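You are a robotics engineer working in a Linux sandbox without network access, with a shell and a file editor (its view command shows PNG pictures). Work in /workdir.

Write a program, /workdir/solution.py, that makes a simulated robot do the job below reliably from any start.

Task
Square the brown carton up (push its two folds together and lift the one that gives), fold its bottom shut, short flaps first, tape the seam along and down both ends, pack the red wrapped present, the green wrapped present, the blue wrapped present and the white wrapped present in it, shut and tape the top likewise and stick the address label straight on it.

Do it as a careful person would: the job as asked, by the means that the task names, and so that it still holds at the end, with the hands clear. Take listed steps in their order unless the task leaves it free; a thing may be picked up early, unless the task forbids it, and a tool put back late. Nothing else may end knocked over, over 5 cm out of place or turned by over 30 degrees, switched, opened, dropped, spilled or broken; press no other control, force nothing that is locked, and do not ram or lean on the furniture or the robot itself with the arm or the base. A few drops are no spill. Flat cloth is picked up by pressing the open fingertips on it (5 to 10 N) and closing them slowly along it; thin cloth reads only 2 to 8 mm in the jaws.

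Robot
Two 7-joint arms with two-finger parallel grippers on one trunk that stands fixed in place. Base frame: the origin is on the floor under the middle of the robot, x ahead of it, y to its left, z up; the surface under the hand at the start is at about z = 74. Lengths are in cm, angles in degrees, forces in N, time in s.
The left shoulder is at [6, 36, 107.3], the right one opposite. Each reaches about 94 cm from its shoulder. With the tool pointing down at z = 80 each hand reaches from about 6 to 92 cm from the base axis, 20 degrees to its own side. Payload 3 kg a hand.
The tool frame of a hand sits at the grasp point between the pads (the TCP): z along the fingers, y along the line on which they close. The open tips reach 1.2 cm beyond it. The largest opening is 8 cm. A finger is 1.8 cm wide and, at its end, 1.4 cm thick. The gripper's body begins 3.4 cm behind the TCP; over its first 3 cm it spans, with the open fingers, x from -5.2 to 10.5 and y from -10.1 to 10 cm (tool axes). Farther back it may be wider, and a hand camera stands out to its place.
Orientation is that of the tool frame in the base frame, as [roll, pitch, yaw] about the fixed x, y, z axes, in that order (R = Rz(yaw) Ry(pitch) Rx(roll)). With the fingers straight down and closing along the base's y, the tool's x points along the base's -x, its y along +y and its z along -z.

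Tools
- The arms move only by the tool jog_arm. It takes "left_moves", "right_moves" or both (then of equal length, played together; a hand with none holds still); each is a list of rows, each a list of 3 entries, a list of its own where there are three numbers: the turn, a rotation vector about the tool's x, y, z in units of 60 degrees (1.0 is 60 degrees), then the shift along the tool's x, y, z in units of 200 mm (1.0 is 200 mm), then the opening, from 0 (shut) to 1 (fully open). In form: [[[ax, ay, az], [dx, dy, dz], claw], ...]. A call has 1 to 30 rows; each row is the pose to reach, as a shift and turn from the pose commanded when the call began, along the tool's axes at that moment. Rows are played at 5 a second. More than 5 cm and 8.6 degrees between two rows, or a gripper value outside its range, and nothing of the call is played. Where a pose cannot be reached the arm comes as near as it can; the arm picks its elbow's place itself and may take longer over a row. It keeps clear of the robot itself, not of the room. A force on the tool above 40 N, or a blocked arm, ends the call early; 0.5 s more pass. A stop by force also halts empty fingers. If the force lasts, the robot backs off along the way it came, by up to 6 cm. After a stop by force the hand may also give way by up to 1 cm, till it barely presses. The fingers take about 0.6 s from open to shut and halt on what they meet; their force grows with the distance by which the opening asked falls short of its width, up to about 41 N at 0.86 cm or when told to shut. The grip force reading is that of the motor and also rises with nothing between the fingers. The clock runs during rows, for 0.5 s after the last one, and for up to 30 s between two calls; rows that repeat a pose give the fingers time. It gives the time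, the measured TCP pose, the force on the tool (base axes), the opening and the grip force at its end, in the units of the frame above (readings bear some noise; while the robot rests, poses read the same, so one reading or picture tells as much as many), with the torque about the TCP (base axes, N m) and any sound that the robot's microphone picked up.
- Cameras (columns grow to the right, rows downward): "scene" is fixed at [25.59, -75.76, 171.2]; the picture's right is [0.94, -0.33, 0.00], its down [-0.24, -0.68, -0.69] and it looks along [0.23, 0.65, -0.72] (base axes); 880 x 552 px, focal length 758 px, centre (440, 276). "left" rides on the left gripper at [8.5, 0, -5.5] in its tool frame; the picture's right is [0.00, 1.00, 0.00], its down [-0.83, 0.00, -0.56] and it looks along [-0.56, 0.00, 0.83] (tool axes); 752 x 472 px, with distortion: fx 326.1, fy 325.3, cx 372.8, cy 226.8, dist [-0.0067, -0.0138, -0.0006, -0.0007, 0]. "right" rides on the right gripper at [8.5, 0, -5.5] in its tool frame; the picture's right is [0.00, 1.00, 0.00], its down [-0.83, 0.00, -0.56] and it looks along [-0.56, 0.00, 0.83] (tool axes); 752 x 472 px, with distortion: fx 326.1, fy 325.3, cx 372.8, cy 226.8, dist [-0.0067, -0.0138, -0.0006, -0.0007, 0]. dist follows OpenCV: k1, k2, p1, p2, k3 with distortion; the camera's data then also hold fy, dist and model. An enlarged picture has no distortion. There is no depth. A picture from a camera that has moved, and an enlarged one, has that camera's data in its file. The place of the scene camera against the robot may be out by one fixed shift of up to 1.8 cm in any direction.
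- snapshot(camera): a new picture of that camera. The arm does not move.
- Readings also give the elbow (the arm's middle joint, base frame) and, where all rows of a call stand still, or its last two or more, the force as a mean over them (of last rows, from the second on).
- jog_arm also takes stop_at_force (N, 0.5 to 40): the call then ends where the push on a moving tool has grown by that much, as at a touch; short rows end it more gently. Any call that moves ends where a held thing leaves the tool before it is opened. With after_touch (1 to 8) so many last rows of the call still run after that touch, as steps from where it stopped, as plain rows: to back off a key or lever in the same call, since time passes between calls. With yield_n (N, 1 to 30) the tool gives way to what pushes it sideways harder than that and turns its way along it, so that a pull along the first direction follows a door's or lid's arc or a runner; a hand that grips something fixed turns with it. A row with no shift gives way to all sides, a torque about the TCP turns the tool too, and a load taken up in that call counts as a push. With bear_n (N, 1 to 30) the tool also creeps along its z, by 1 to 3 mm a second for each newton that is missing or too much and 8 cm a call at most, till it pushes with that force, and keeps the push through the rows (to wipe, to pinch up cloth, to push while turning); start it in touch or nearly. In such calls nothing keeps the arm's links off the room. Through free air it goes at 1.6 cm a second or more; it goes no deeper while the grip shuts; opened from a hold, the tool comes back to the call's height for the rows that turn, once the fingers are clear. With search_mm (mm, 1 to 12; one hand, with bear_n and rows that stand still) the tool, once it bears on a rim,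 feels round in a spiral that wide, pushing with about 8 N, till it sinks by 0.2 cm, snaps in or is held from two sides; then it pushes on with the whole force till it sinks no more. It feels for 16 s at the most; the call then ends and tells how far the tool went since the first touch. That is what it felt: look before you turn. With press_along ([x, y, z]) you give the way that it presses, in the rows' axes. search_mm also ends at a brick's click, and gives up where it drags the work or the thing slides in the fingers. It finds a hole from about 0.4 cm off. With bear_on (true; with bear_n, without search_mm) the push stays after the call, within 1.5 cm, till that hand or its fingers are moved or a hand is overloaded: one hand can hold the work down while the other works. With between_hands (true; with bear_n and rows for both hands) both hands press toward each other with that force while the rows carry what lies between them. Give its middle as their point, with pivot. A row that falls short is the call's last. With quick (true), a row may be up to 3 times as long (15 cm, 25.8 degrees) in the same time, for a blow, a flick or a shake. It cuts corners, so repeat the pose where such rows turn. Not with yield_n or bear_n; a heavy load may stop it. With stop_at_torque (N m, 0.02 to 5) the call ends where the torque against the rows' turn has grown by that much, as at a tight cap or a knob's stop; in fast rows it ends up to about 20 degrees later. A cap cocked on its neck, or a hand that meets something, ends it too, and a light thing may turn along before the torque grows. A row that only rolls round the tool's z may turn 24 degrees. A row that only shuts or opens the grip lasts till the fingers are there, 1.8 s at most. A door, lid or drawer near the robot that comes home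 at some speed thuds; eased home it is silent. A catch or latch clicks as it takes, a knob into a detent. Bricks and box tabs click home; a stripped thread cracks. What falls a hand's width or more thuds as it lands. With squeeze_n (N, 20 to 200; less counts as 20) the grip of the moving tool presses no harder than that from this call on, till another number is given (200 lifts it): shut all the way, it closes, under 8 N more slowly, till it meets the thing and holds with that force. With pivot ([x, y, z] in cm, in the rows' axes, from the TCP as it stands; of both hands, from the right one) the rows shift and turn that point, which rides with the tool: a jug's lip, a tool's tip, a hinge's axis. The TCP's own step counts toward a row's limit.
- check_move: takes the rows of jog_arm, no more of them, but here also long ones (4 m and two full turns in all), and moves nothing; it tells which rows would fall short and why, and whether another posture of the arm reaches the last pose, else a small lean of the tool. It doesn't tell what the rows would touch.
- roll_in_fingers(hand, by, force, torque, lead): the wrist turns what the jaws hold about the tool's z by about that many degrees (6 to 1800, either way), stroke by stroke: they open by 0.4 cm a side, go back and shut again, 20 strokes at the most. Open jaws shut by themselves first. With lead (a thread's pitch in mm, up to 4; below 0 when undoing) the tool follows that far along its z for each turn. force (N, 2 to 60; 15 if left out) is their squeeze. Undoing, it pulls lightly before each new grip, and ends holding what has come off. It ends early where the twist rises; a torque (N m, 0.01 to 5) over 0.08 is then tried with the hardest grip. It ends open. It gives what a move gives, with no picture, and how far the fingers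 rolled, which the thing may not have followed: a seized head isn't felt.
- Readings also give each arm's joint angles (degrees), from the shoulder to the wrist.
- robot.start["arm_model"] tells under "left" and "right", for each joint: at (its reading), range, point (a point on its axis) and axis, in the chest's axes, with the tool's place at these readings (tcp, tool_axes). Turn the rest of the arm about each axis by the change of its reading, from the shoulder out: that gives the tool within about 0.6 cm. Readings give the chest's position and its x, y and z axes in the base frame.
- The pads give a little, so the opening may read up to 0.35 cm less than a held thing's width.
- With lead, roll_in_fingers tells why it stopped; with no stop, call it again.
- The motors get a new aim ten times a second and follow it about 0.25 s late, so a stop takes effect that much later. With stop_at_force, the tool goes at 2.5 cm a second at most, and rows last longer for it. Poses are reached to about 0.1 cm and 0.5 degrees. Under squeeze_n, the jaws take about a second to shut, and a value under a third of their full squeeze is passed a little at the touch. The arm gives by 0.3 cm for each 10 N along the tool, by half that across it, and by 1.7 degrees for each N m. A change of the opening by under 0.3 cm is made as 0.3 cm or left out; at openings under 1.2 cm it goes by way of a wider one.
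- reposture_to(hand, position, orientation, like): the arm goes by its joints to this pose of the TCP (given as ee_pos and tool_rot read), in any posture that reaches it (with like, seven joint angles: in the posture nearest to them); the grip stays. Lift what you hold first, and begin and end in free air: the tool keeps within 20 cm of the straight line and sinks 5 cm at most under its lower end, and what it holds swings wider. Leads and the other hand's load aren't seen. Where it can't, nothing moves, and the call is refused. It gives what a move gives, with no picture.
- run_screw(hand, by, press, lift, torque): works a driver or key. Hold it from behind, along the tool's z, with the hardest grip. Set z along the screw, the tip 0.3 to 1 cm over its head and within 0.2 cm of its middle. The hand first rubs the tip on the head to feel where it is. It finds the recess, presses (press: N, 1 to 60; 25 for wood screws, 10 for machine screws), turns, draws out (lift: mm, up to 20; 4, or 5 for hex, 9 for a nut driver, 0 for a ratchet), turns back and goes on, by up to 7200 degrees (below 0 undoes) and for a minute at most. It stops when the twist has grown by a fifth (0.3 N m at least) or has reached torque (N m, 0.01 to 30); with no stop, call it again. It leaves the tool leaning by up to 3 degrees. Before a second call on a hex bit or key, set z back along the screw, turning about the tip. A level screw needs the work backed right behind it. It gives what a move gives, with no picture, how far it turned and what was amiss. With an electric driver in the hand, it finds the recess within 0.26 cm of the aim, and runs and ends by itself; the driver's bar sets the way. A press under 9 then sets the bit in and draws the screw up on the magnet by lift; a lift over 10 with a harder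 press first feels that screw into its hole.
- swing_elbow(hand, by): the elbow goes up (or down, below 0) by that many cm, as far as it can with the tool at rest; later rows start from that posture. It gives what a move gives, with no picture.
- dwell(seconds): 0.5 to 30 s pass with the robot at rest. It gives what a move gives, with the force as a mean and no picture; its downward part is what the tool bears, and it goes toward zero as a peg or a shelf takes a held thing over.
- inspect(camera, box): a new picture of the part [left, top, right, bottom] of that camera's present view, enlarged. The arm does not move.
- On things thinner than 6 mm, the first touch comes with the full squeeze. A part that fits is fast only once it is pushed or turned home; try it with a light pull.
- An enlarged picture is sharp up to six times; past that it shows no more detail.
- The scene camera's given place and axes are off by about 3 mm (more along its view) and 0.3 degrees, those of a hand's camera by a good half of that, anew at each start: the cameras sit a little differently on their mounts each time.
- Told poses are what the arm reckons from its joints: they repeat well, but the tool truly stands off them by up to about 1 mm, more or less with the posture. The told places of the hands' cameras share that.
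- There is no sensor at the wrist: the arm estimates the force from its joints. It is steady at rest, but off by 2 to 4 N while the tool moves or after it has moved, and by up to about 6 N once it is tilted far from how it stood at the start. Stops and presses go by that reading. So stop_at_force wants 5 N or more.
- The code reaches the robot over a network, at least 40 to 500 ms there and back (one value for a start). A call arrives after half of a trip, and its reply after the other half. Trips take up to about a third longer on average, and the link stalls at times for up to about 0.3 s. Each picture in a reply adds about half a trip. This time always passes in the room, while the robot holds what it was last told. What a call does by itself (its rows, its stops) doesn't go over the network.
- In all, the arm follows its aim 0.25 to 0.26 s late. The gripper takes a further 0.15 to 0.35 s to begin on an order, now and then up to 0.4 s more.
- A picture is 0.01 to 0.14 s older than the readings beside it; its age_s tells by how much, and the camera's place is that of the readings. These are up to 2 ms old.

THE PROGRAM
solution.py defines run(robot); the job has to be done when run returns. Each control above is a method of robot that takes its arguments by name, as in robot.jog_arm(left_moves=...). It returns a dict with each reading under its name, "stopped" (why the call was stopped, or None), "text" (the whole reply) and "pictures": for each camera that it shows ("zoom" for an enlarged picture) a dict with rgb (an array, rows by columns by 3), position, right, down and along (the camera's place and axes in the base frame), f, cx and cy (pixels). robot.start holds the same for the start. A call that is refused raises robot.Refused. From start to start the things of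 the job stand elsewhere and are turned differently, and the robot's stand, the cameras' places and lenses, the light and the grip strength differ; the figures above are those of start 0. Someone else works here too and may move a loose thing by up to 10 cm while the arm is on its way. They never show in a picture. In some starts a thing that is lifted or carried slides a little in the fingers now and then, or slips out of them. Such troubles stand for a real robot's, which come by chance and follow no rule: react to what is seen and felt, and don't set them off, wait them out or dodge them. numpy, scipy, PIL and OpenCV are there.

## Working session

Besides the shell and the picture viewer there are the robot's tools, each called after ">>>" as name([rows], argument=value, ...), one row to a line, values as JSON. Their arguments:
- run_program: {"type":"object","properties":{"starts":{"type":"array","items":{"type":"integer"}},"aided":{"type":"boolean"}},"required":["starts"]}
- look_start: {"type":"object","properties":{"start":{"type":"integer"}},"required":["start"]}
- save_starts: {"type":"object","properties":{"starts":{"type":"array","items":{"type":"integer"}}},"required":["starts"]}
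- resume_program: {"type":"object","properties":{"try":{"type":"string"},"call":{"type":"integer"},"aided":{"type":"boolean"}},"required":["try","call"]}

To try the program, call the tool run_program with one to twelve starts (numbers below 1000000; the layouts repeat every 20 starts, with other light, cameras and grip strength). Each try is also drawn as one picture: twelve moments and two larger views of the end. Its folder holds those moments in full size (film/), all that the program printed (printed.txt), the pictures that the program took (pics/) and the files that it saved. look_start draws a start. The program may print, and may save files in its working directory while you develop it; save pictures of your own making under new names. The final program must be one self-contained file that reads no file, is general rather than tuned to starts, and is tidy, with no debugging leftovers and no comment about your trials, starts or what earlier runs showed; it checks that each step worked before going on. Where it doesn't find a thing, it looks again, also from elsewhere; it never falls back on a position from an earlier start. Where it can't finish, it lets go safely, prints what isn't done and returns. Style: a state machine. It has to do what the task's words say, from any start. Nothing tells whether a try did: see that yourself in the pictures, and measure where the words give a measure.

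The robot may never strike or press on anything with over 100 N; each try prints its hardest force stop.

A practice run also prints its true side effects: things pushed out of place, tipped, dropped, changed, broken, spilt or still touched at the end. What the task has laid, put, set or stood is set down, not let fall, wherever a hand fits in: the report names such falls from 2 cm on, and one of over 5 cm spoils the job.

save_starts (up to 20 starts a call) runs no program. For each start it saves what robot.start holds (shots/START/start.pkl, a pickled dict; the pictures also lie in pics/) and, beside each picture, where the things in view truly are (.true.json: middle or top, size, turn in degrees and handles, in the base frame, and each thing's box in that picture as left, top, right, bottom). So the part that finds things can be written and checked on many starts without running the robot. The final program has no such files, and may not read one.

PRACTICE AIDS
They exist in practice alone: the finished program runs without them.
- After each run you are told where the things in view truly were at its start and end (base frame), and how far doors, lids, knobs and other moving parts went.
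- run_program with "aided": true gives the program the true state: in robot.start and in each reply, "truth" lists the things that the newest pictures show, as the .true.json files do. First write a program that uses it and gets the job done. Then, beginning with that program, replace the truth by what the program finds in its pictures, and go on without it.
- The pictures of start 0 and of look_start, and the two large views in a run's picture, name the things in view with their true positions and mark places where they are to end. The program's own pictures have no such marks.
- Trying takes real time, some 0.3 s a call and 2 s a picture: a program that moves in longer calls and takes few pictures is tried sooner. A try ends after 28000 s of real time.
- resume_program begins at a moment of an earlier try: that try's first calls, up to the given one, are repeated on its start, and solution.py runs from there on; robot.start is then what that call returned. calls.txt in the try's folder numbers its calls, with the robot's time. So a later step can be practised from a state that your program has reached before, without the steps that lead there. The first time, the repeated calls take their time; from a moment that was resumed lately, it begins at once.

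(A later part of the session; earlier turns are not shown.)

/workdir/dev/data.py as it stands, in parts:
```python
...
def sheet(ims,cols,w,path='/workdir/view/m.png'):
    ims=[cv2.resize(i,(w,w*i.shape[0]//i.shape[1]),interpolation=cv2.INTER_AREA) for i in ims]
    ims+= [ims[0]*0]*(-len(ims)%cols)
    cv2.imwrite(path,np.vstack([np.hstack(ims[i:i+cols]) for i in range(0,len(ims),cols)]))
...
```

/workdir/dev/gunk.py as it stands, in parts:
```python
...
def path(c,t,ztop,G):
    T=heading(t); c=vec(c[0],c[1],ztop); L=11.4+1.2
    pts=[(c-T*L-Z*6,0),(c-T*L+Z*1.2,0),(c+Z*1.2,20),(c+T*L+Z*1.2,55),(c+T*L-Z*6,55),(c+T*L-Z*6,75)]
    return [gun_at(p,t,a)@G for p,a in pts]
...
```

>>> run_program(starts=[10,3,5,17], aided=true)

```text
start 10: the program ran to its end; ended at 142 s after 65 calls; force stops 0; side effects: none; picture: runs/048_start10/film.png
truly, at the start (base frame, cm): brown carton middle [61.5, -6.0, 74.2], turned -90.0 degrees; wrapped present middle [60.8, 24.4, 76.5], turned -83.0 degrees; brown carton inside top [57.0, -6.0, 81.8], turned -90.0 degrees; wrapped present middle [61.4, 14.4, 76.7], turned -90.0 degrees; wrapped present middle [52.4, 23.8, 76.2], turned -88.0 degrees; wrapped present middle [53.0, 13.8, 76.4], turned -81.0 degrees; address label middle [75.4, 19.5, 81.5], turned -90.0 degrees; brown carton back bottom flap middle [52.6, -21.0, 75.1], turned to 0.0 degrees (shut 90.0, open 0.0); brown carton front bottom flap middle [52.6, -6.0, 74.2], turned to 0.0 degrees (shut 90.0, open 0.0); brown carton right bottom flap middle [53.0, -24.5, 74.4], turned to -0.0 degrees (shut 90.0, open 0.0); brown carton left bottom flap middle [53.0, -2.5, 74.8], turned to 0.0 degrees (shut 90.0, open 0.0); brown carton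 back wall middle [61.5, -21.0, 75.1], turned to 178.0 degrees (shut 90.0, open 0.0); present board middle [56.9, 19.1, 74.4], turned -86.0 degrees; brown carton right wall middle [61.5, -24.5, 74.4], turned to 2.0 degrees (shut 90.0, open 0.0); brown carton left wall middle [61.5, -2.5, 74.8], turned to 2.0 degrees (shut 90.0, open 0.0); brown carton back top flap middle [70.4, -21.0, 75.1], turned to 0.0 degrees (shut 90.0, open 0.0)
truly, at the end (base frame, cm): brown carton middle [53.0, -6.3, 86.6], turned -160.0 degrees; wrapped present middle [60.7, 24.4, 76.5], turned -83.0 degrees; brown carton inside top [55.7, -13.5, 91.1], turned -160.0 degrees; wrapped present middle [61.4, 14.4, 76.7], turned -90.0 degrees; wrapped present middle [52.4, 23.8, 76.2], turned -88.0 degrees; wrapped present middle [53.0, 13.8, 76.4], turned -81.0 degrees; address label middle [75.4, 19.5, 81.5], turned -90.0 degrees; brown carton front bottom flap middle [52.9, -6.2, 95.5], turned to -1.4 degrees (shut 90.0, open 0.0); brown carton back bottom flap middle [57.3, -19.7, 95.3], turned to 20.0 degrees (shut 90.0, open 0.0); brown carton left bottom flap middle [62.3, -10.8, 92.3], turned to 75.3 degrees (shut 90.0, open 0.0); brown carton right bottom flap middle [48.5, -16.3, 91.5], turned to 87.9 degrees (shut 90.0, open 0.0); brown carton back wall middle [57.7, -20.9, 86.6], turned to 92.5 degrees (shut 90.0, open 0.0); brown carton right wall middle [44.9, -17.5, 86.6], turned to 87.5 degrees (shut 90.0, open 0.0); brown carton left wall middle [65.8, -9.7, 86.6], turned to 87.5 degrees (shut 90.0, open 0.0); brown carton front top flap middle [53.0, -6.3, 77.8], turned to 0.9 degrees (shut 90.0, open 0.0); brown carton back top flap middle [57.7, -20.8, 77.8], turned to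 1.1 degrees (shut 90.0, open 0.0)
truly, parts that move: brown carton back bottom flap turns from 90 (shut) to 0 (open) degrees: 0 at the start, -17.6 to 42 on the way, 20 at the end; brown carton front bottom flap turns from 90 (shut) to 0 (open) degrees: 0 at the start, -4.5 to 1.5 on the way, -1.4 at the end; brown carton right bottom flap turns from 90 (shut) to 0 (open) degrees: -0 at the start, -0 to 123.4 on the way, 87.9 at the end; brown carton left bottom flap turns from 90 (shut) to 0 (open) degrees: 0 at the start, 0 to 117.1 on the way, 75.3 at the end; brown carton back wall turns from 90 (shut) to 0 (open) degrees: 178 at the start, 45 to 178 on the way, 92.5 at the end; brown carton right wall turns from 90 (shut) to 0 (open) degrees: 2 at the start, 2 to 135 on the way, 87.5 at the end; brown carton left wall turns from 90 (shut) to 0 (open) degrees: 2 at the start, 2 to 135 on the way, 87.5 at the end; brown carton back top flap turns from 90 (shut) to 0 (open) degrees: 0 at the start, 0 to 1.1 on the way, 1.1 at the end
fold_long_flaps: left hand out of reach, approached as far as the arm can

start 3: the program ran to its end; ended at 208 s after 94 calls; force stops 0; side effects: none; picture: runs/048_start3/film.png
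truly, at the start (base frame, cm): brown carton middle [68.6, 6.0, 74.2], turned -87.0 degrees; wrapped present middle [55.0, 27.5, 76.5], turned 93.0 degrees; brown carton inside top [64.2, 5.8, 81.8], turned -87.0 degrees; wrapped present middle [55.1, 37.5, 76.7], turned 86.0 degrees; wrapped present middle [63.4, 27.4, 76.2], turned 88.0 degrees; wrapped present middle [63.5, 37.4, 76.4], turned 95.0 degrees; address label middle [83.7, 26.4, 81.5], turned -79.0 degrees; present board middle [59.3, 32.4, 74.4], turned 90.0 degrees; brown carton back bottom flap middle [60.4, -9.4, 75.1], turned to 0.0 degrees (shut 90.0, open 0.0); brown carton right bottom flap middle [61.0, -12.9, 74.4], turned to -0.0 degrees (shut 90.0, open 0.0); brown carton back wall middle [69.3, -9.0, 75.1], turned to 178.0 degrees (shut 90.0, open 0.0); brown carton right wall middle [69.5, -12.5, 74.4], turned to 2.0 degrees (shut 90.0, open 0.0); brown carton front bottom flap middle [59.7, 5.6, 74.2], turned to 0.0 degrees (shut 90.0, open 0.0); brown carton left bottom flap middle [60.0, 9.1, 74.8], turned to 0.0 degrees (shut 90.0, open 0.0); brown carton left wall middle [68.5, 9.5, 74.8], turned to 2.0 degrees (shut 90.0, open 0.0); brown carton back top flap middle [78.2, -8.5, 75.1], turned to 0.0 degrees (shut 90.0, open 0.0)
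truly, at the end (base frame, cm): brown carton middle [60.5, 8.3, 86.6], turned -179.0 degrees; wrapped present middle [55.0, 27.5, 76.5], turned 93.0 degrees; wrapped present middle [55.1, 37.5, 76.7], turned 86.0 degrees; wrapped present middle [63.4, 27.4, 76.2], turned 88.0 degrees; wrapped present middle [63.5, 37.4, 76.4], turned 95.0 degrees; address label middle [83.7, 26.4, 81.5], turned -79.0 degrees; brown carton right bottom flap middle [52.9, 0.3, 91.4], turned to 88.7 degrees (shut 90.0, open 0.0); brown carton back bottom flap middle [60.1, -4.0, 94.0], turned to 52.6 degrees (shut 90.0, open 0.0); brown carton front bottom flap middle [60.6, 5.2, 94.0], turned to 52.7 degrees (shut 90.0, open 0.0); brown carton right wall middle [49.1, 0.4, 86.6], turned to 87.5 degrees (shut 90.0, open 0.0); brown carton left bottom flap middle [67.7, 0.9, 91.4], turned to 88.7 degrees (shut 90.0, open 0.0); brown carton back wall middle [60.1, -7.1, 86.6], turned to 92.5 degrees (shut 90.0, open 0.0); brown carton left wall middle [71.5, 0.8, 86.6], turned to 87.5 degrees (shut 90.0, open 0.0); brown carton right top flap middle [49.2, 0.4, 78.2], turned to 0.7 degrees (shut 90.0, open 0.0); red tape gun middle [70.1, -32.1, 76.9], turned -6.0 degrees; brown carton front top flap middle [60.5, 8.2, 77.8], turned to 0.8 degrees (shut 90.0, open 0.0)
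truly, parts that move: brown carton back bottom flap turns from 90 (shut) to 0 (open) degrees: 0 at the start, -11.5 to 90.3 on the way, 52.6 at the end; brown carton right bottom flap turns from 90 (shut) to 0 (open) degrees: -0 at the start, -0 to 116.7 on the way, 88.7 at the end; brown carton back wall turns from 90 (shut) to 0 (open) degrees: 178 at the start, 45 to 178 on the way, 92.5 at the end; brown carton right wall turns from 90 (shut) to 0 (open) degrees: 2 at the start, 2 to 135 on the way, 87.5 at the end; brown carton front bottom flap turns from 90 (shut) to 0 (open) degrees: 0 at the start, -3.6 to 90.3 on the way, 52.7 at the end; brown carton left bottom flap turns from 90 (shut) to 0 (open) degrees: 0 at the start, 0 to 120.3 on the way, 88.7 at the end; brown carton left wall turns from 90 (shut) to 0 (open) degrees: 2 at the start, 2 to 135 on the way, 87.5 at the end; brown carton back top flap turns from 90 (shut) to 0 (open) degrees: 0 at the start, -0.1 to 1.1 on the way, 0.6 at the end
tape: the tape did not take hold

start 5: the program ran to its end; ended at 325 s after 145 calls; force stops 1, the hardest at 107 N; side effects: present red was dropped, not set down; wrapped present was let fall 7 cm into its place; picture: runs/048_start5/film.png
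truly, at the start (base frame, cm): brown carton middle [52.6, -7.0, 74.2], turned -71.0 degrees; wrapped present middle [53.8, 29.3, 76.5], turned -63.0 degrees; brown carton inside top [48.4, -8.4, 81.8], turned -71.0 degrees; wrapped present middle [57.9, 20.2, 76.7], turned -70.0 degrees; wrapped present middle [46.1, 25.9, 76.2], turned -68.0 degrees; wrapped present middle [50.2, 16.8, 76.4], turned -61.0 degrees; address label middle [71.0, 25.5, 81.5], turned -76.0 degrees; brown carton back top flap middle [65.9, -18.2, 75.1], turned to 0.0 degrees (shut 90.0, open 0.0); present board middle [52.0, 23.0, 74.4], turned -66.0 degrees; brown carton right top flap middle [66.7, -21.7, 74.4], turned to -0.0 degrees (shut 90.0, open 0.0); brown carton back wall middle [57.5, -21.1, 75.1], turned to 178.0 degrees (shut 90.0, open 0.0); brown carton right wall middle [58.7, -24.5, 74.4], turned to 2.0 degrees (shut 90.0, open 0.0); carton leaflet middle [88.4, -8.4, 87.3], turned -98.0 degrees; brown carton back bottom flap middle [49.1, -24.0, 75.1], turned to 0.0 degrees (shut 90.0, open 0.0); brown carton right bottom flap middle [50.7, -27.2, 74.4], turned to -0.0 degrees (shut 90.0, open 0.0); brown carton front top flap middle [61.0, -4.1, 74.2], turned to 0.0 degrees (shut 90.0, open 0.0)
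truly, at the end (base frame, cm): brown carton middle [51.8, -4.3, 79.2], turned 24.0 degrees; wrapped present middle [55.4, 30.4, 78.3], turned 174.0 degrees; wrapped present middle [57.9, 20.2, 76.7], turned -70.0 degrees; wrapped present middle [46.1, 25.9, 76.2], turned -68.0 degrees; wrapped present middle [50.2, 16.8, 76.4], turned -61.0 degrees; address label middle [71.0, 25.5, 81.5], turned -76.0 degrees; present board middle [52.0, 23.0, 74.4], turned -66.0 degrees; label feeder middle [73.5, 26.2, 77.7], turned -76.0 degrees; brown carton front top flap middle [50.4, -1.2, 85.9], turned to -64.5 degrees (shut 90.0, open 0.0); brown carton back top flap middle [60.0, -21.2, 86.0], turned to -63.9 degrees (shut 90.0, open 0.0); brown carton left top flap middle [45.0, -15.8, 87.7], turned to -0.3 degrees (shut 90.0, open 0.0); red tape gun middle [61.1, -42.7, 76.9], turned 13.0 degrees; brown carton back wall middle [58.6, -18.1, 79.2], turned to 92.5 degrees (shut 90.0, open 0.0); brown carton right top flap middle [65.3, -6.7, 87.7], turned to 0.8 degrees (shut 90.0, open 0.0); brown carton left wall middle [45.0, -15.8, 79.2], turned to 87.5 degrees (shut 90.0, open 0.0); brown carton right wall middle [65.4, -6.7, 79.2], turned to 87.5 degrees (shut 90.0, open 0.0)
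truly, parts that move: brown carton back top flap turns from 90 (shut) to 0 (open) degrees: 0 at the start, -124.9 to 1.2 on the way, -63.9 at the end; brown carton right top flap turns from 90 (shut) to 0 (open) degrees: -0 at the start, -0 to 0.8 on the way, 0.8 at the end; brown carton back wall turns from 90 (shut) to 0 (open) degrees: 178 at the start, 45 to 178 on the way, 92.5 at the end; brown carton right wall turns from 90 (shut) to 0 (open) degrees: 2 at the start, 2 to 135 on the way, 87.5 at the end; brown carton back bottom flap turns from 90 (shut) to 0 (open) degrees: 0 at the start, -18.7 to 90.3 on the way, 90.2 at the end; brown carton right bottom flap turns from 90 (shut) to 0 (open) degrees: -0 at the start, -0 to 120 on the way, 89.9 at the end; brown carton front top flap turns from 90 (shut) to 0 (open) degrees: 0 at the start, -126.1 to 2.3 on the way, -64.5 at the end; brown carton left wall turns from 90 (shut) to 0 (open) degrees: 2 at the start, 2 to 135 on the way, 87.5 at the end
pack: stopped in row 5 (left hand): the held thing left the tool
letting go: stopped in row 5 (left hand): the force on the tool passed its limit at 107 N (the readings are from after the stop)

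start 17: the program ran to its end; ended at 203 s after 92 calls; force stops 0; side effects: none; picture: runs/048_start17/film.png
truly, at the start (base frame, cm): brown carton middle [45.2, -5.4, 74.2], turned -79.0 degrees; wrapped present middle [30.7, 26.0, 76.5], turned 63.0 degrees; brown carton inside top [40.8, -6.2, 81.8], turned -79.0 degrees; wrapped present middle [35.6, 34.7, 76.7], turned 56.0 degrees; wrapped present middle [38.0, 21.9, 76.2], turned 58.0 degrees; wrapped present middle [42.9, 30.6, 76.4], turned 65.0 degrees; address label middle [59.6, 28.8, 81.5], turned -80.0 degrees; present board middle [36.8, 28.3, 74.4], turned 60.0 degrees; label feeder middle [62.1, 29.2, 77.7], turned -80.0 degrees; brown carton left bottom flap middle [36.2, -3.5, 74.8], turned to 0.0 degrees (shut 90.0, open 0.0); brown carton left wall middle [44.5, -1.9, 74.8], turned to 2.0 degrees (shut 90.0, open 0.0); brown carton front bottom flap middle [36.5, -7.1, 74.2], turned to 0.0 degrees (shut 90.0, open 0.0); brown carton left top flap middle [52.9, -0.3, 74.8], turned to 0.0 degrees (shut 90.0, open 0.0); brown carton back bottom flap middle [39.3, -21.8, 75.1], turned to 0.0 degrees (shut 90.0, open 0.0); brown carton back wall middle [48.1, -20.1, 75.1], turned to 178.0 degrees (shut 90.0, open 0.0); brown carton front top flap middle [53.9, -3.7, 74.2], turned to 0.0 degrees (shut 90.0, open 0.0)
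truly, at the end (base frame, cm): brown carton middle [49.6, -5.3, 86.6], turned -158.0 degrees; address label middle [59.6, 28.8, 81.5], turned -80.0 degrees; brown carton back bottom flap middle [53.6, -17.0, 94.0], turned to 52.8 degrees (shut 90.0, open 0.0); brown carton right bottom flap middle [45.4, -15.5, 91.4], turned to 88.8 degrees (shut 90.0, open 0.0); brown carton front bottom flap middle [50.7, -8.2, 94.0], turned to 52.9 degrees (shut 90.0, open 0.0); brown carton right wall middle [41.8, -16.8, 86.6], turned to 87.5 degrees (shut 90.0, open 0.0); brown carton left bottom flap middle [58.9, -9.7, 91.4], turned to 88.8 degrees (shut 90.0, open 0.0); brown carton back wall middle [54.7, -19.8, 86.6], turned to 92.5 degrees (shut 90.0, open 0.0); brown carton right top flap middle [41.8, -16.7, 78.2], turned to 0.1 degrees (shut 90.0, open 0.0); red tape gun middle [42.8, -40.4, 76.9], turned 12.0 degrees; brown carton back top flap middle [54.7, -19.8, 77.8], turned to 0.3 degrees (shut 90.0, open 0.0); brown carton front top flap middle [49.6, -5.4, 77.8], turned to 1.1 degrees (shut 90.0, open 0.0); carton leaflet middle [78.7, -2.2, 87.3], turned -73.0 degrees
truly, parts that move: brown carton left bottom flap turns from 90 (shut) to 0 (open) degrees: 0 at the start, 0 to 118.7 on the way, 88.8 at the end; brown carton left wall turns from 90 (shut) to 0 (open) degrees: 2 at the start, 2 to 135 on the way, 87.5 at the end; brown carton front bottom flap turns from 90 (shut) to 0 (open) degrees: 0 at the start, -2.3 to 90.3 on the way, 52.9 at the end; brown carton left top flap turns from 90 (shut) to 0 (open) degrees: 0 at the start, 0 to 0 on the way, 0 at the end; brown carton back bottom flap turns from 90 (shut) to 0 (open) degrees: 0 at the start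, -11.8 to 90.3 on the way, 52.8 at the end; brown carton back wall turns from 90 (shut) to 0 (open) degrees: 178 at the start, 45 to 178 on the way, 92.5 at the end; brown carton front top flap turns from 90 (shut) to 0 (open) degrees: 0 at the start, 0 to 3.5 on the way, 1.1 at the end; brown carton right wall turns from 90 (shut) to 0 (open) degrees: 2 at the start, 2 to 135 on the way, 87.5 at the end
tape: the tape did not take hold
```

```bash
cd /workdir; for s in 10 3 17 5; do echo "--- $s"; sed -n '/>fold_long_flaps/,$p' runs/048_start$s/brief.txt | cut -c1-220; done
```

```text
--- 10
>fold_long_flaps #47 t101 
 #55 carton [54.7,-13.7,20.7] z91 sh5 L[3,-4] S[61,62] m0.86 | err [-0.1,0.1,0.0] -0.3 th87 [1,-2,60,63]
#62 gap 0.5 
#62 ['fold_long_flaps:1203'] left hand out of reach, approached as far as the arm can:row 7 (row 7: the arm would meet the other arm; short by 1.6 cm and 0.0 degrees)
TROUBLE #62 fold_long_flaps left hand out of reach, approached as far as the arm can
#63 gap 0.5 
>look_again #65 t142 
END #65 t142 real261 elbow37/54 margin(30, 'rJ4#41') done1
--- 3
>fold_long_flaps #51 t107 
 #59 carton [60.3,0.8,-0.2] z91 sh4 L[0,0] S[63,60] m0.86 | err [-0.0,0.2,0.0] -0.2 th87 [0,0,61,59]
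#66 gap 0.5 
 #74 carton [60.3,0.9,-0.1] z91 sh2 L[48,61] S[85,86] m0.86 | err [-0.1,0.2,0.0] -1.1 th88 [45,52,89,89]
>hold_flaps_shut #74 t155 
 #78 carton [60.0,0.6,0.7] z91 sh3 L[90,90] S[90,90] m0.85 | err [-0.3,0.1,0.0] -0.3 th88 [89,89,90,90]
>take_gun #78 t162 
>tape #84 t177 
#89 ['tape:1256'] armgap 2.3 j7-body
TROUBLE #89 tape the tape did not take hold
>look_again #94 t208 
END #94 t208 real434 elbow37/59 margin(36, 'lJ4#31') done2
--- 17
>fold_long_flaps #47 t98 
 #55 carton [52.2,-12.5,21.0] z91 sh4 L[-1,1] S[62,61] m0.89 | err [0.2,-0.1,0.0] 0.0 th87 [0,0,60,62]
#62 gap 0.5 
 #71 carton [52.4,-12.4,21.8] z91 sh4 L[48,52] S[86,88] m0.91 | err [0.2,-0.1,0.0] 0.8 th88 [45,52,89,89]
>hold_flaps_shut #71 t146 
 #75 carton [52.5,-12.3,22.2] z91 sh2 L[89,90] S[90,90] m1.00 | err [0.4,0.2,0.0] 0.2 th88 [90,89,90,90]
>take_gun #75 t154 
>tape #81 t169 
TROUBLE #87 tape the tape did not take hold
>look_again #92 t202 
END #92 t202 real421 elbow37/59 margin(6, 'rJ4#78') done2
--- 5
>fold_long_flaps #56 t116 
 #64 carton [54.7,-11.7,21.4] z91 sh7 L[2,-5] S[62,63] m0.77 | err [-0.1,0.5,0.0] 0.4 th87 [0,-4,61,61]
#71 gap 0.5 
 #80 carton [55.4,-11.4,22.2] z91 sh3 L[45,70] S[87,88] m0.81 | err [0.4,0.3,0.0] 0.2 th88 [45,52,89,89]
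>hold_flaps_shut #80 t167 
 #84 carton [54.8,-11.9,22.2] z91 sh2 L[89,90] S[90,90] m0.78 | err [-0.3,0.4,0.0] 0.2 th88 [89,89,90,90]
>take_gun #84 t175 
>tape #90 t190 
#94 gap 2.1 wrist-body
#95 ['tape:1256'] armgap 2.0 j7-body
#96 gap 1.1 wrist-body
#96 ['tape:1258'] armgap 1.3 j7-body r[2,1,19]
#97 gap 2.0 
>check_taped #106 t239 
 #114 carton [55.2,-11.8,23.5] z91 sh5 L[93,92] S[91,91] m0.84 | err [0.2,0.3,0.0] 0.5 th88 [90,90,90,90]
>turn_over #114 t257 
 #128 carton [55.6,-11.2,24.7] z84 sh-1 L[2,0] S[6,-1] m0.85 | err [0.4,0.4,0.0] 1.7 th88 [0,1,0,1]
>open_long_flaps #128 t293 
 #135 carton [55.6,-10.9,24.2] z84 sh-2 L[-64,-59] S[6,-1] m0.75 | err [0.4,0.1,0.0] 0.2 th88 [-64,-64,0,1]
>pack #135 t307 
#143 ['pack:1359'] stopped in row 5 (left hand): the held thing left the tool; the commanded pose is now the measured one
TROUBLE #143 pack stopped in row 5 (left hand): the held thing left the tool
#144 ['let_go:1451'] stopped in row 5 (left hand): the force on the tool passed its limit at 107 N (the readings are from after the stop); the commande
>look_again #145 t325 
END #145 t325 real668 elbow37/54 margin(10, 'lJ6#75') done3
```

```bash
cd /workdir; for s in 3 17 5; do echo "--- $s"; sed -n '/>hold_flaps_shut/,/>check_taped\|TROUBLE/p' runs/048_start$s/log.txt | grep -v "snapshot\|^==" | sed 's/ o[0-9.]* q/ q/g' | cut -c1-210; done;  sed -n '/>pack/,$p' runs/048_start5/log.txt | cut -c1-200
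```

```text
--- 3
#75 t158  hold_flaps_shut:1216 | l[53.8,0.9,102.5] F[2,0,2] q[11,6,28,122,-18,42,50] | r[62.3,-19.1,111.3] F[1,0,0] q[16,5,1,106,0,69,-73]
#76 t159  hold_flaps_shut:1217 | l[53.9,0.9,98.4] F[-1,0,0] q[12,10,26,124,-23,37,54]
#77 t162  hold_flaps_shut:1218 | l[53.9,0.8,93.4] F[0,1,10] q[14,16,24,125,-30,31,60]
#79 t167  take_gun:1228 | r[64.7,-33.2,93.0] F[2,1,-1] q[14,17,-11,118,5,45,5]
#81 t169  take_gun:1236 | r[64.6,-33.2,82.0] F[0,0,-1] q[12,30,-9,119,8,32,3]
#82 t172  take_gun:1237 | r[64.7,-33.2,76.9] F[0,2,-1] q[11,36,-7,117,10,28,2]
#83 t173  take_gun:1238 | r[64.6,-33.3,76.9] F[0,2,-1] q[11,36,-7,117,10,28,2]
#84 t177  take_gun:1240 | r[64.6,-33.2,115.3] F[1,0,-5] q[13,5,-11,100,1,76,8]
#85 t183  tape:1251 | r[78.0,0.7,119.0] F[2,0,-6] q[14,40,0,68,94,77,71]
#86 t185  tape:1253 | r[77.4,0.7,106.1] F[1,1,-3] q[14,47,0,73,97,79,59]
#87 t187  tape:1254 | r[75.5,0.7,106.1] F[6,0,-6] q[14,43,0,80,98,78,55]
#88 t191  tape:1256 | r[74.2,0.8,111.8] F[1,2,-6] q[14,36,1,83,96,77,60]
#89 t195  tape:1256 | r[65.4,0.6,111.8] F[2,1,-7] q[16,22,1,105,100,77,52] armgap 2.3 j7-body
--- 17
#72 t150  hold_flaps_shut:1216 | l[46.4,-14.8,102.5] F[0,0,1] q[35,19,22,102,-26,59,91] | r[61.7,-30.3,111.2] F[0,0,1] q[5,0,1,112,0,68,-106]
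#73 t151  hold_flaps_shut:1217 | l[46.4,-14.7,98.5] F[0,1,1] q[36,22,21,104,-28,55,93]
#74 t154  hold_flaps_shut:1218 | l[46.4,-14.9,93.3] F[-1,1,12] q[37,26,20,106,-31,49,96]
#76 t159  take_gun:1228 | r[37.8,-43.4,92.9] F[0,0,1] q[-14,-25,1,168,1,37,-25]
#78 t161  take_gun:1236 | r[38.1,-43.2,81.9] F[-2,-2,1] q[-14,1,1,168,0,11,-25]
#79 t163  take_gun:1237 | r[38.1,-43.2,76.8] F[-1,-1,2] q[-13,14,0,166,-2,0,-23]
#80 t165  take_gun:1238 | r[38.1,-43.2,76.9] F[-1,0,1] q[-13,14,0,166,-2,0,-23]
#81 t169  take_gun:1240 | r[38.1,-43.2,115.3] F[1,1,-4] q[-15,-42,2,145,1,78,-26]
#82 t173  tape:1251 | r[40.8,-41.2,119.1] F[0,-7,-5] q[-27,1,-9,121,50,136,41]
#83 t176  tape:1251 | r[69.0,-5.6,119.0] F[-1,-7,-3] q[0,36,11,76,79,100,69]
#84 t178  tape:1253 | r[68.6,-5.7,106.0] F[-1,-5,-3] q[0,43,10,80,76,98,57]
#85 t180  tape:1254 | r[66.8,-6.5,106.1] F[4,-3,-4] q[0,39,10,87,76,98,53]
#86 t184  tape:1256 | r[65.6,-7.0,111.9] F[2,-5,2] q[-2,33,11,90,78,99,57]
#87 t188  tape:1256 | r[57.4,-10.3,111.9] F[-1,-5,4] q[-5,19,10,110,77,102,51]
--- 5
#81 t171  hold_flaps_shut:1216 | l[49.4,-14.0,102.5] F[-2,-1,1] q[-69,-48,105,98,37,64,51] | r[64.8,-29.3,111.3] F[0,0,1] q[-7,6,14,105,-2,69,-105]
#82 t172  hold_flaps_shut:1217 | l[49.4,-14.0,98.5] F[-1,0,2] q[-70,-50,108,100,40,60,50]
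#83 t175  hold_flaps_shut:1218 | l[49.3,-14.1,93.4] F[-1,-1,11] q[-72,-54,112,102,43,55,49]
#85 t180  take_gun:1228 | r[56.5,-45.2,93.0] F[-1,0,1] q[-15,6,4,134,0,40,-23]
#87 t182  take_gun:1236 | r[56.4,-45.5,82.0] F[0,0,0] q[-14,21,3,135,-2,25,-22]
#88 t184  take_gun:1237 | r[56.4,-45.5,76.9] F[0,0,1] q[-13,28,2,133,-3,19,-22]
#89 t186  take_gun:1238 | r[56.4,-45.5,76.9] F[0,0,1] q[-13,28,2,133,-3,19,-21]
#90 t190  take_gun:1240 | r[56.4,-45.6,115.3] F[0,-1,-4] q[-14,-8,3,116,0,73,-24]
#91 t196  tape:1251 | r[71.3,-5.2,119.1] F[0,0,0] q[0,41,13,68,78,100,72]
#92 t198  tape:1253 | r[70.8,-5.4,106.1] F[-1,0,0] q[1,48,10,73,77,99,59]
#93 t200  tape:1254 | r[69.1,-6.1,106.2] F[5,4,-2] q[0,44,10,79,77,99,55] heard:rip
#94 t204  tape:1256 | r[68.0,-6.5,112.2] F[6,3,5] q[-1,37,11,82,78,100,58] heard:rip, rip
#95 t208  tape:1256 | r[59.8,-9.8,112.7] F[2,1,18] q[-4,22,10,104,77,102,52] heard:rip armgap 2.0 j7-body
#96 t210  tape:1258 | l[49.4,-14.0,98.9] F[-1,1,-1] q[-70,-50,107,100,40,61,50] armgap 1.3 j7-body
#97 t214  tape:1259 | l[54.8,1.2,103.3] F[-1,0,0] q[-81,-9,114,125,40,36,-63] heard:rip
#98 t219  tape:1260 | r[46.8,-15.2,112.3] F[0,1,11] q[-8,2,8,131,74,106,25] heard:rip, rip, rip, rip
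#99 t223  tape:1260 | r[35.3,-19.8,109.6] F[1,1,5] q[-12,-13,3,152,66,110,-4] heard:rip, rip
#100 t225  tape:1261 | l[57.8,-6.2,94.3] F[-1,0,0] q[-98,-32,132,111,63,38,-73]
#101 t226  tape:1262 | l[57.9,-6.2,93.3] F[0,1,11] q[-98,-33,133,111,64,37,-74]
#102 t232  tape:1264 | r[31.6,-21.3,101.3] F[-5,0,-1] q[-12,-5,1,157,60,105,-27] heard:rip, rip
#103 t233  tape:1266 | r[33.0,-20.7,102.6] F[-5,-1,0] q[-11,-5,2,155,62,105,-19]
#104 t234  tape:1266 | r[34.1,-20.3,103.4] F[-5,-1,-1] q[-11,-5,2,154,63,106,-13] heard:snap
#105 t237  tape:1269 | r[31.3,-21.5,116.4] F[-1,1,0] q[-13,-28,-2,155,66,118,5]
#106 t239  tape:1270 | l[57.8,-6.3,103.3] F[-1,1,-1] q[-91,-25,123,110,50,44,-63] | r[44.3,-35.7,118.2] F[0,2,0] q[-17,1,-10,122,57,130,14]
== >pack #135 t307 
#136 t310  pack:1352 | r[50.1,-42.8,109.9] F[1,1,1] o7.98 q[15,-20,-22,134,-8,65,-67]
#137 t313  reach_for:1338 pack:1353 | l[52.8,30.6,90.6] F[0,-1,1] o8.01 q[-9,7,19,136,-19,48,-39]
#138 snapshot left reach_for:1339 pack:1353
#139 t315  pack:1354 | l[53.0,30.8,80.6] F[-1,0,1] o5.99 q[-11,22,18,134,-31,38,-29]
#140 t317  pack:1355 | l[53.0,30.8,77.6] F[-3,0,0] o5.99 q[-9,26,16,133,-35,36,-26]
#141 t319  pack:1356 | l[53.0,30.8,77.6] F[-2,0,0] o4.42 q[-9,26,16,133,-35,36,-25]
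#142 t320  pack:1358 | l[53.0,30.8,80.6] F[-1,-1,-2] o4.42 q[-10,22,18,134,-32,38,-28]
#143 t322  pack:1359 | l[53.0,30.8,95.6] F[-1,0,0] o3.19 q[-13,1,23,134,-15,55,-43] stopped in row 5 (left hand): the held thing left the tool; the commanded pose is now the measured one
== #143 ['pack:1359'] stopped in row 5 (left hand): the held thing left the tool; the commanded pose is now the measured one
== TROUBLE #143 pack stopped in row 5 (left hand): the held thing left the tool
#144 t323  let_go:1451 | l[53.0,30.8,83.2] F[-3,0,6] o1.18 q[-11,18,19,135,-28,41,-31] | r[50.1,-42.7,109.9] F[1,0,1] o7.98 q[15,-20,-22,134,-8,65,-67] stopped in row 5 (left hand): the force on the t
== #144 ['let_go:1451'] stopped in row 5 (left hand): the force on the tool passed its limit at 107 N (the readings are from after the stop); the commande
#145 t325  rise:1447 let_go:1451 | l[53.0,30.8,95.9] F[-1,0,-1] o6.44 q[-12,2,22,133,-15,56,-43] | r[50.1,-42.7,109.9] F[0,0,0] o7.98 q[15,-20,-22,134,-8,65,-67]
== >look_again #145 t325 
== END #145 t325 real668 elbow37/54 margin(10, 'lJ6#75') done3
```

View /workdir/runs/048_start5/film.png

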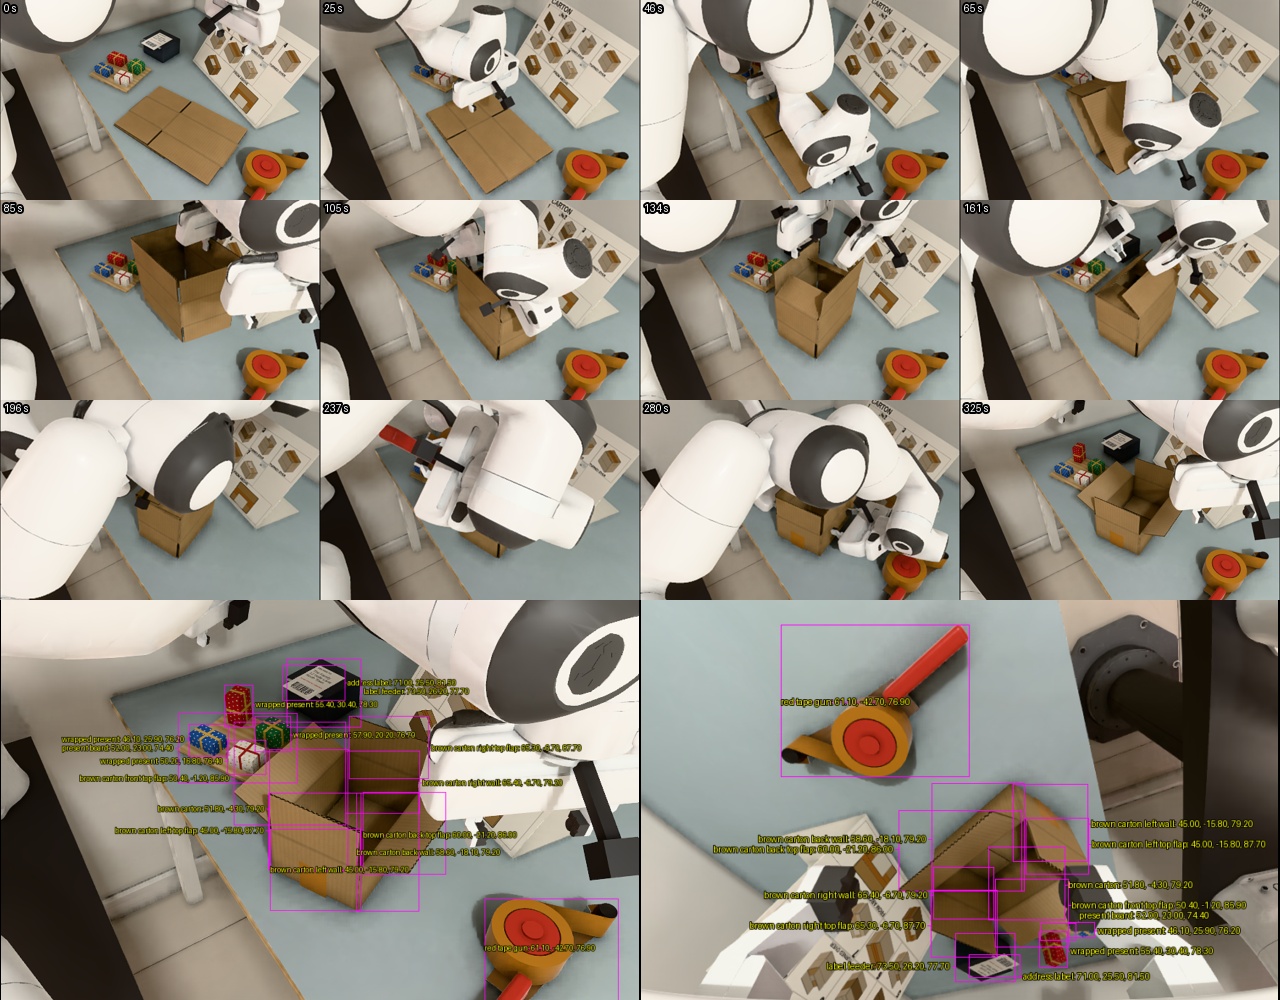

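```bash
cd /workdir; ls runs/048_start5/pics | tail -32 | grep png | tr '\n' ' '; ls runs/02[4-8]*/pics/*right.png runs/037*/pics/*right.png | tr '\n' ' '; cat src/p3*.py
```

```text
060_right.png 071_left.png 072_right.png 081_left.png 082_right.png 101_left.png 102_right.png 107_right.png 109_right.png 142_left.png 143_right.png 158_left.png 159_right.png 166_left.png 167_right.png 171_left.png runs/025_start10/pics/116_right.png runs/028_start10/pics/183_right.png runs/037_start10/pics/361_right.png 

# ---------------------------------------------------------------- the things: shapes, colours, finding them

PRESENTS = {'red': (7.0, 4.4, 3.4), 'green': (5.0, 5.0, 3.8), 'blue': (6.6, 4.0, 2.8), 'white': (5.6, 4.6, 3.2)}
BOARD = box((-9.5, 9.5), (-8.5, 8.5), (0, 0.8))
LABEL_Z = TABLE + 7.5
LABEL = box((-5.7, 5.7), (-3.8, 3.8), (0,))
FEEDER = box((-3.3, 8.5), (-6, 6), (-7.5, 0))
LEAFLET_LEAN = 20
GUN_Z = TABLE + 2.9
GUN_HUB = drum(3.6, 0.87, 3.63, (2.45,))
GUN_HANDLE = box((-15.3, -2.4), (-2.87, -0.69), (-1.55, 1.55))
GUN_ROLL = drum(3.6, 0.87, 5.4, (-2.9, 2.6))
GUN_NOSE = box((7.5, 15.4), (-6.4, -1.5), (-2.9, 2.6))
GUN_ROLLER = vec(14.15, -5.15, 0)
FLAT = box((-18.3, 18.3), (-12.5, 12.5), (0.1, 1.0))


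def rectangle(x0, x1, y0, y1):
    return box((x0, x1), (y0, y1), (0,))


def shade(view):
    """Log brightness against the table's."""
    table = view.seen & (abs(view.warm) < 0.08) & (view.light > np.percentile(view.light, 25))
    return view.light - np.median(view.light[table if table.sum() > 500 else view.seen])


def cardboard(view):
    return ramp(view.warm, 0.5, 0.2)


def red_plastic(view):
    return ramp(-view.green, 0.2, 0.2)


def off_table(view):
    return np.maximum(ramp(abs(view.warm), 0.15, 0.06), ramp(-shade(view), 1.2, 0.2))


def wrapping(view, name):
    """Evidence for a present's paper; its ribbon counts as background."""
    if name == 'red':
        mask = (view.green < -0.2) & (view.warm > 0.6)
    elif name == 'green':
        mask = view.green - 0.35 * np.maximum(view.warm, 0) > 0.3
    elif name == 'blue':
        mask = (view.warm < -0.45) & (shade(view) > -1.3 + 0.8 * (view.warm + 0.6)) & (view.green < 0.5)
    else:
        mask = (view.warm > 0.1) & (view.warm < 0.6) & (abs(view.green) < 0.15) & (shade(view) > -1.1)
    return 2 * cv2.GaussianBlur(np.float32(mask), (0, 0), 1) - 1


def without(plan, solids):
    """The plan view with these solids' footprints counted as background."""
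    plan = plan.copy()
    for solid in solids:
        corners = (solid[:, 1::-1] - (MAP_Y[0], MAP_X[0])) * MAP_RES
        cv2.fillConvexPoly(plan, cv2.convexHull(np.int32(corners)), -1)
    return plan


def find_table(views):
    """x of the table's near edge and y of its right and left ends."""
    plan = cv2.blur(plan_view(views, off_table, TABLE), (9, 3))
    step = np.roll(plan, 2, 0) - np.roll(plan, -2, 0)
    edge = MAP_X[np.argmax(step[:, abs(MAP_Y) < 45].mean(1) * (MAP_X < 55))]
    band = plan[(MAP_X > edge + 3) & (MAP_X < edge + 35)].mean(0)
    ends = MAP_Y[band < -0.6]
    return edge, ends.min(), ends.max()


def find_leaflet(views, edge):
    """Frame at the middle of the leaflet's foot, x away from the robot."""
    plan = plan_view(views, lambda view: off_table(view) * (view.warm < 0.55) * (shade(view) > -1.2), TABLE)
    plan[(MAP_X < edge + 22) | (MAP_X > edge + 65)] = 0
    pattern = [(-1, rectangle(-3, 3, -25, 25)), (1, rectangle(0, 4, -21, 21))]
    place, score = spot(plan, pattern, range(-40, 41, 2))
    return level(*place) if score > 0.35 else None


def follow_flat_carton(views, flat):
    place, match = fit(views, cardboard, lambda p: [level(*p) @ FLAT], (*flat.p[:2], flat.yaw), (3, 3, 8))
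    return level(*place) if match > 0.6 else None


def find_flat_carton(views):
    """Frame at the flat carton's middle, x from the fold beside the short panel to the other fold."""
    pattern = [(-1, rectangle(-21, 21, -15, 15)), (1, FLAT)]
    place, score = spot(plan_view(views, cardboard, TABLE + 1), pattern, range(0, 180, 5))
    flat = follow_flat_carton(views, level(*place))
    if score < 0.6 or flat is None:
        return None

    def slots(frame):
        points = frame @ box(np.arange(-4.2, -2.7, 0.1), np.r_[-11:-6:0.5, 6:11:0.5], (1.2,))
        depths = [np.ptp(sample(view.light, view.project(points)).reshape(15, -1), axis=0) for view in views]
        return np.median(depths, axis=1).sum()
    return max((flat, flat @ level(0, 0, 180, 0)), key=slots)


def gun_solids(frame):
    return [frame @ part for part in (GUN_HANDLE, GUN_ROLL, GUN_NOSE)]


def find_gun(views):
    """Frame of the tape gun on the table, x from its handle to its roller."""
    pattern = [(-0.5, drum(3.6, 0.87, 5.4, (0,))), (1, GUN_HUB), (1, GUN_HANDLE)]
    place, score = spot(plan_view(views, red_plastic, GUN_Z + 2), pattern, range(0, 360, 6))
    place, match = fit(views, red_plastic, lambda p: [level(*p, GUN_Z) @ part for part in (GUN_HUB, GUN_HANDLE)],
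                       place, (1, 1, 4))
    return level(*place, GUN_Z) if score > 0.4 and match > 0.6 else None


def find_label(views):
    """Frame of the label on its feeder, x from its free end into the feeder."""
    plan = plan_view(views, lambda view: ramp(shade(view), -1.0, 0.3), LABEL_Z)
    place, score = spot(plan, [(-1, FEEDER), (1, LABEL)], range(0, 360, 6))
    stuck = rectangle(-2, 5.7, -3.8, 3.8)

    def paper(view):
        inside = view.cover([level(*place, LABEL_Z) @ stuck]) & view.seen
        return ramp(view.light, np.percentile(view.light[inside], 70) - 0.6, 0.3) if inside.any() else 0 * view.light
    place, match = fit(views, paper, lambda p: [level(*p, LABEL_Z) @ stuck], place, (0.5, 0.5, 4), rough=False)
    return level(*place, LABEL_Z) if score > 0.55 and match > 0.4 else None


def find_label_on_lid(view, guess):
    """Frame of the label where it lies flat on the carton."""
    place, match = fit([view], lambda view: -cardboard(view), lambda p: [level(*p, guess.p[2]) @ LABEL],
                       (*guess.p[:2], guess.yaw), (0.7, 0.7, 5), rough=False)
    return level(*place, guess.p[2]) if match > 0.5 else None


def find_board(views, taken):
    plan = without(plan_view(views, lambda view: ramp(abs(view.warm), 0.15, 0.06), TABLE + 0.8), taken)
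    place, score = spot(plan, [(-1, rectangle(-11.5, 11.5, -10.5, 10.5)), (1, BOARD)], range(0, 180, 4))
    return level(*place) if score > 0.6 else None


def present_solid(size):
    return box((-size[0] / 2, size[0] / 2), (-size[1] / 2, size[1] / 2), (0, size[2]))


def ribbon_contrast(view, paper, top, size):
    """How well a ribbon cross lies on the paper in the frame of a present's top face, 1 at best."""
    contrast = 0
    for length, turn in ((size[0], np.eye(3)), (size[1], rot(Z, 90))):
        along = np.linspace(0.8, length / 2 - 0.3, 12)
        for sign, across in ((-1, (-0.2, 0, 0.2)), (1, (-0.9, -0.7, -0.5, 0.5, 0.7, 0.9))):
            points = top @ (box(np.r_[-along, along], across, (0,)) @ turn.T)
            contrast += sign * sample(paper, view.project(points)).mean() / 4
    return contrast


def find_present(view, name, board, taken):
    """Frame under the present's middle, x along its length."""
    size, paper = PRESENTS[name], np.where(view.seen, wrapping(view, name), np.float32(-1))
    body = present_solid(size)
    pattern = [(1, body), (-1.5, body * (1, 0.05, 1)), (-1.5, body * (0.05, 1, 1))]
    ends = box((0.25 - size[0] / 2, size[0] / 2 - 0.25), (-1.6, -1.3, -1, 1, 1.3, 1.6), (size[2],))
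    for foot in (TABLE + BOARD[-1, 2], TABLE):
        def contrast(p):
            return ribbon_contrast(view, paper, level(*p, foot + size[2]), size)
        plan = without(plan_view([view], lambda _: paper, foot + size[2]), taken)
        for _ in range(3):
            place, _ = spot(plan, pattern, range(0, 180, 10))
            nearby = place + box(np.arange(-0.9, 1, 0.3), np.arange(-0.9, 1, 0.3), (-12, 0, 12))
            place, match = climb(contrast, max(nearby, key=contrast), (0.2, 0.2, 4))
            on_board = (abs(board.inv() @ vec(*place[:2], TABLE)) < BOARD[-1])[:2].all()
            if match > 0.45 and on_board == (foot > TABLE):
                frames = [level(place[0], place[1], place[2] + turn, foot) for turn in (0, 90)]
                return max(frames, key=lambda frame: sample(paper, view.project(frame @ ends)).mean())
            plan = without(plan, [level(*place) @ body])
    return None


def hand_solids(opening):
    """Convex pieces of a gripper in its tool frame: fingers, body, box, camera, wrist."""
    half = opening / 2
    finger = np.vstack([box((-0.9, 0.9), (half, half + 1.4), (1.2,)), box((-1, 1), (half, half + 2.9), (-3.4,))])
    camera = np.array([(x, y, z) for x, z in ((7.5, -6.1), (9.3, -4.9), (10.9, -6.9), (9, -9)) for y in (-1.6, 1.6)])
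    return [finger, finger * (1, -1, 1), box((-1.9, 1.9), (-10.1, 10.1), (-10.5, -3.4)),
            box((-5.4, -1.9), (-3, 3), (-8.3, -4.3)), camera, drum(0, 0, 4.4, (-29.5, -11))]


def hand_at(pose):
    return pose @ hand_solids(pose.opening or 0)
```

```bash
cd /workdir; cat > /tmp/v.py <<'E'
import sys; sys.path.insert(0,'/workdir/dev')
from data import *
sheet([cv2.imread(p) for p in sys.argv[3:]],int(sys.argv[1]),int(sys.argv[2]))
E
cp /tmp/v.py tools/sheet.py; ls runs/048_start5/pics/*png | tail -12; python3 tools/sheet.py 2 700 runs/025_start10/pics/116_right.png runs/048_start5/pics/142_left.png runs/048_start5/pics/143_right.png runs/048_start5/pics/171_left.png
```

```text
runs/048_start5/pics/082_right.png
runs/048_start5/pics/101_left.png
runs/048_start5/pics/102_right.png
runs/048_start5/pics/107_right.png
runs/048_start5/pics/109_right.png
runs/048_start5/pics/142_left.png
runs/048_start5/pics/143_right.png
runs/048_start5/pics/158_left.png
runs/048_start5/pics/159_right.png
runs/048_start5/pics/166_left.png
runs/048_start5/pics/167_right.png
runs/048_start5/pics/171_left.png
```

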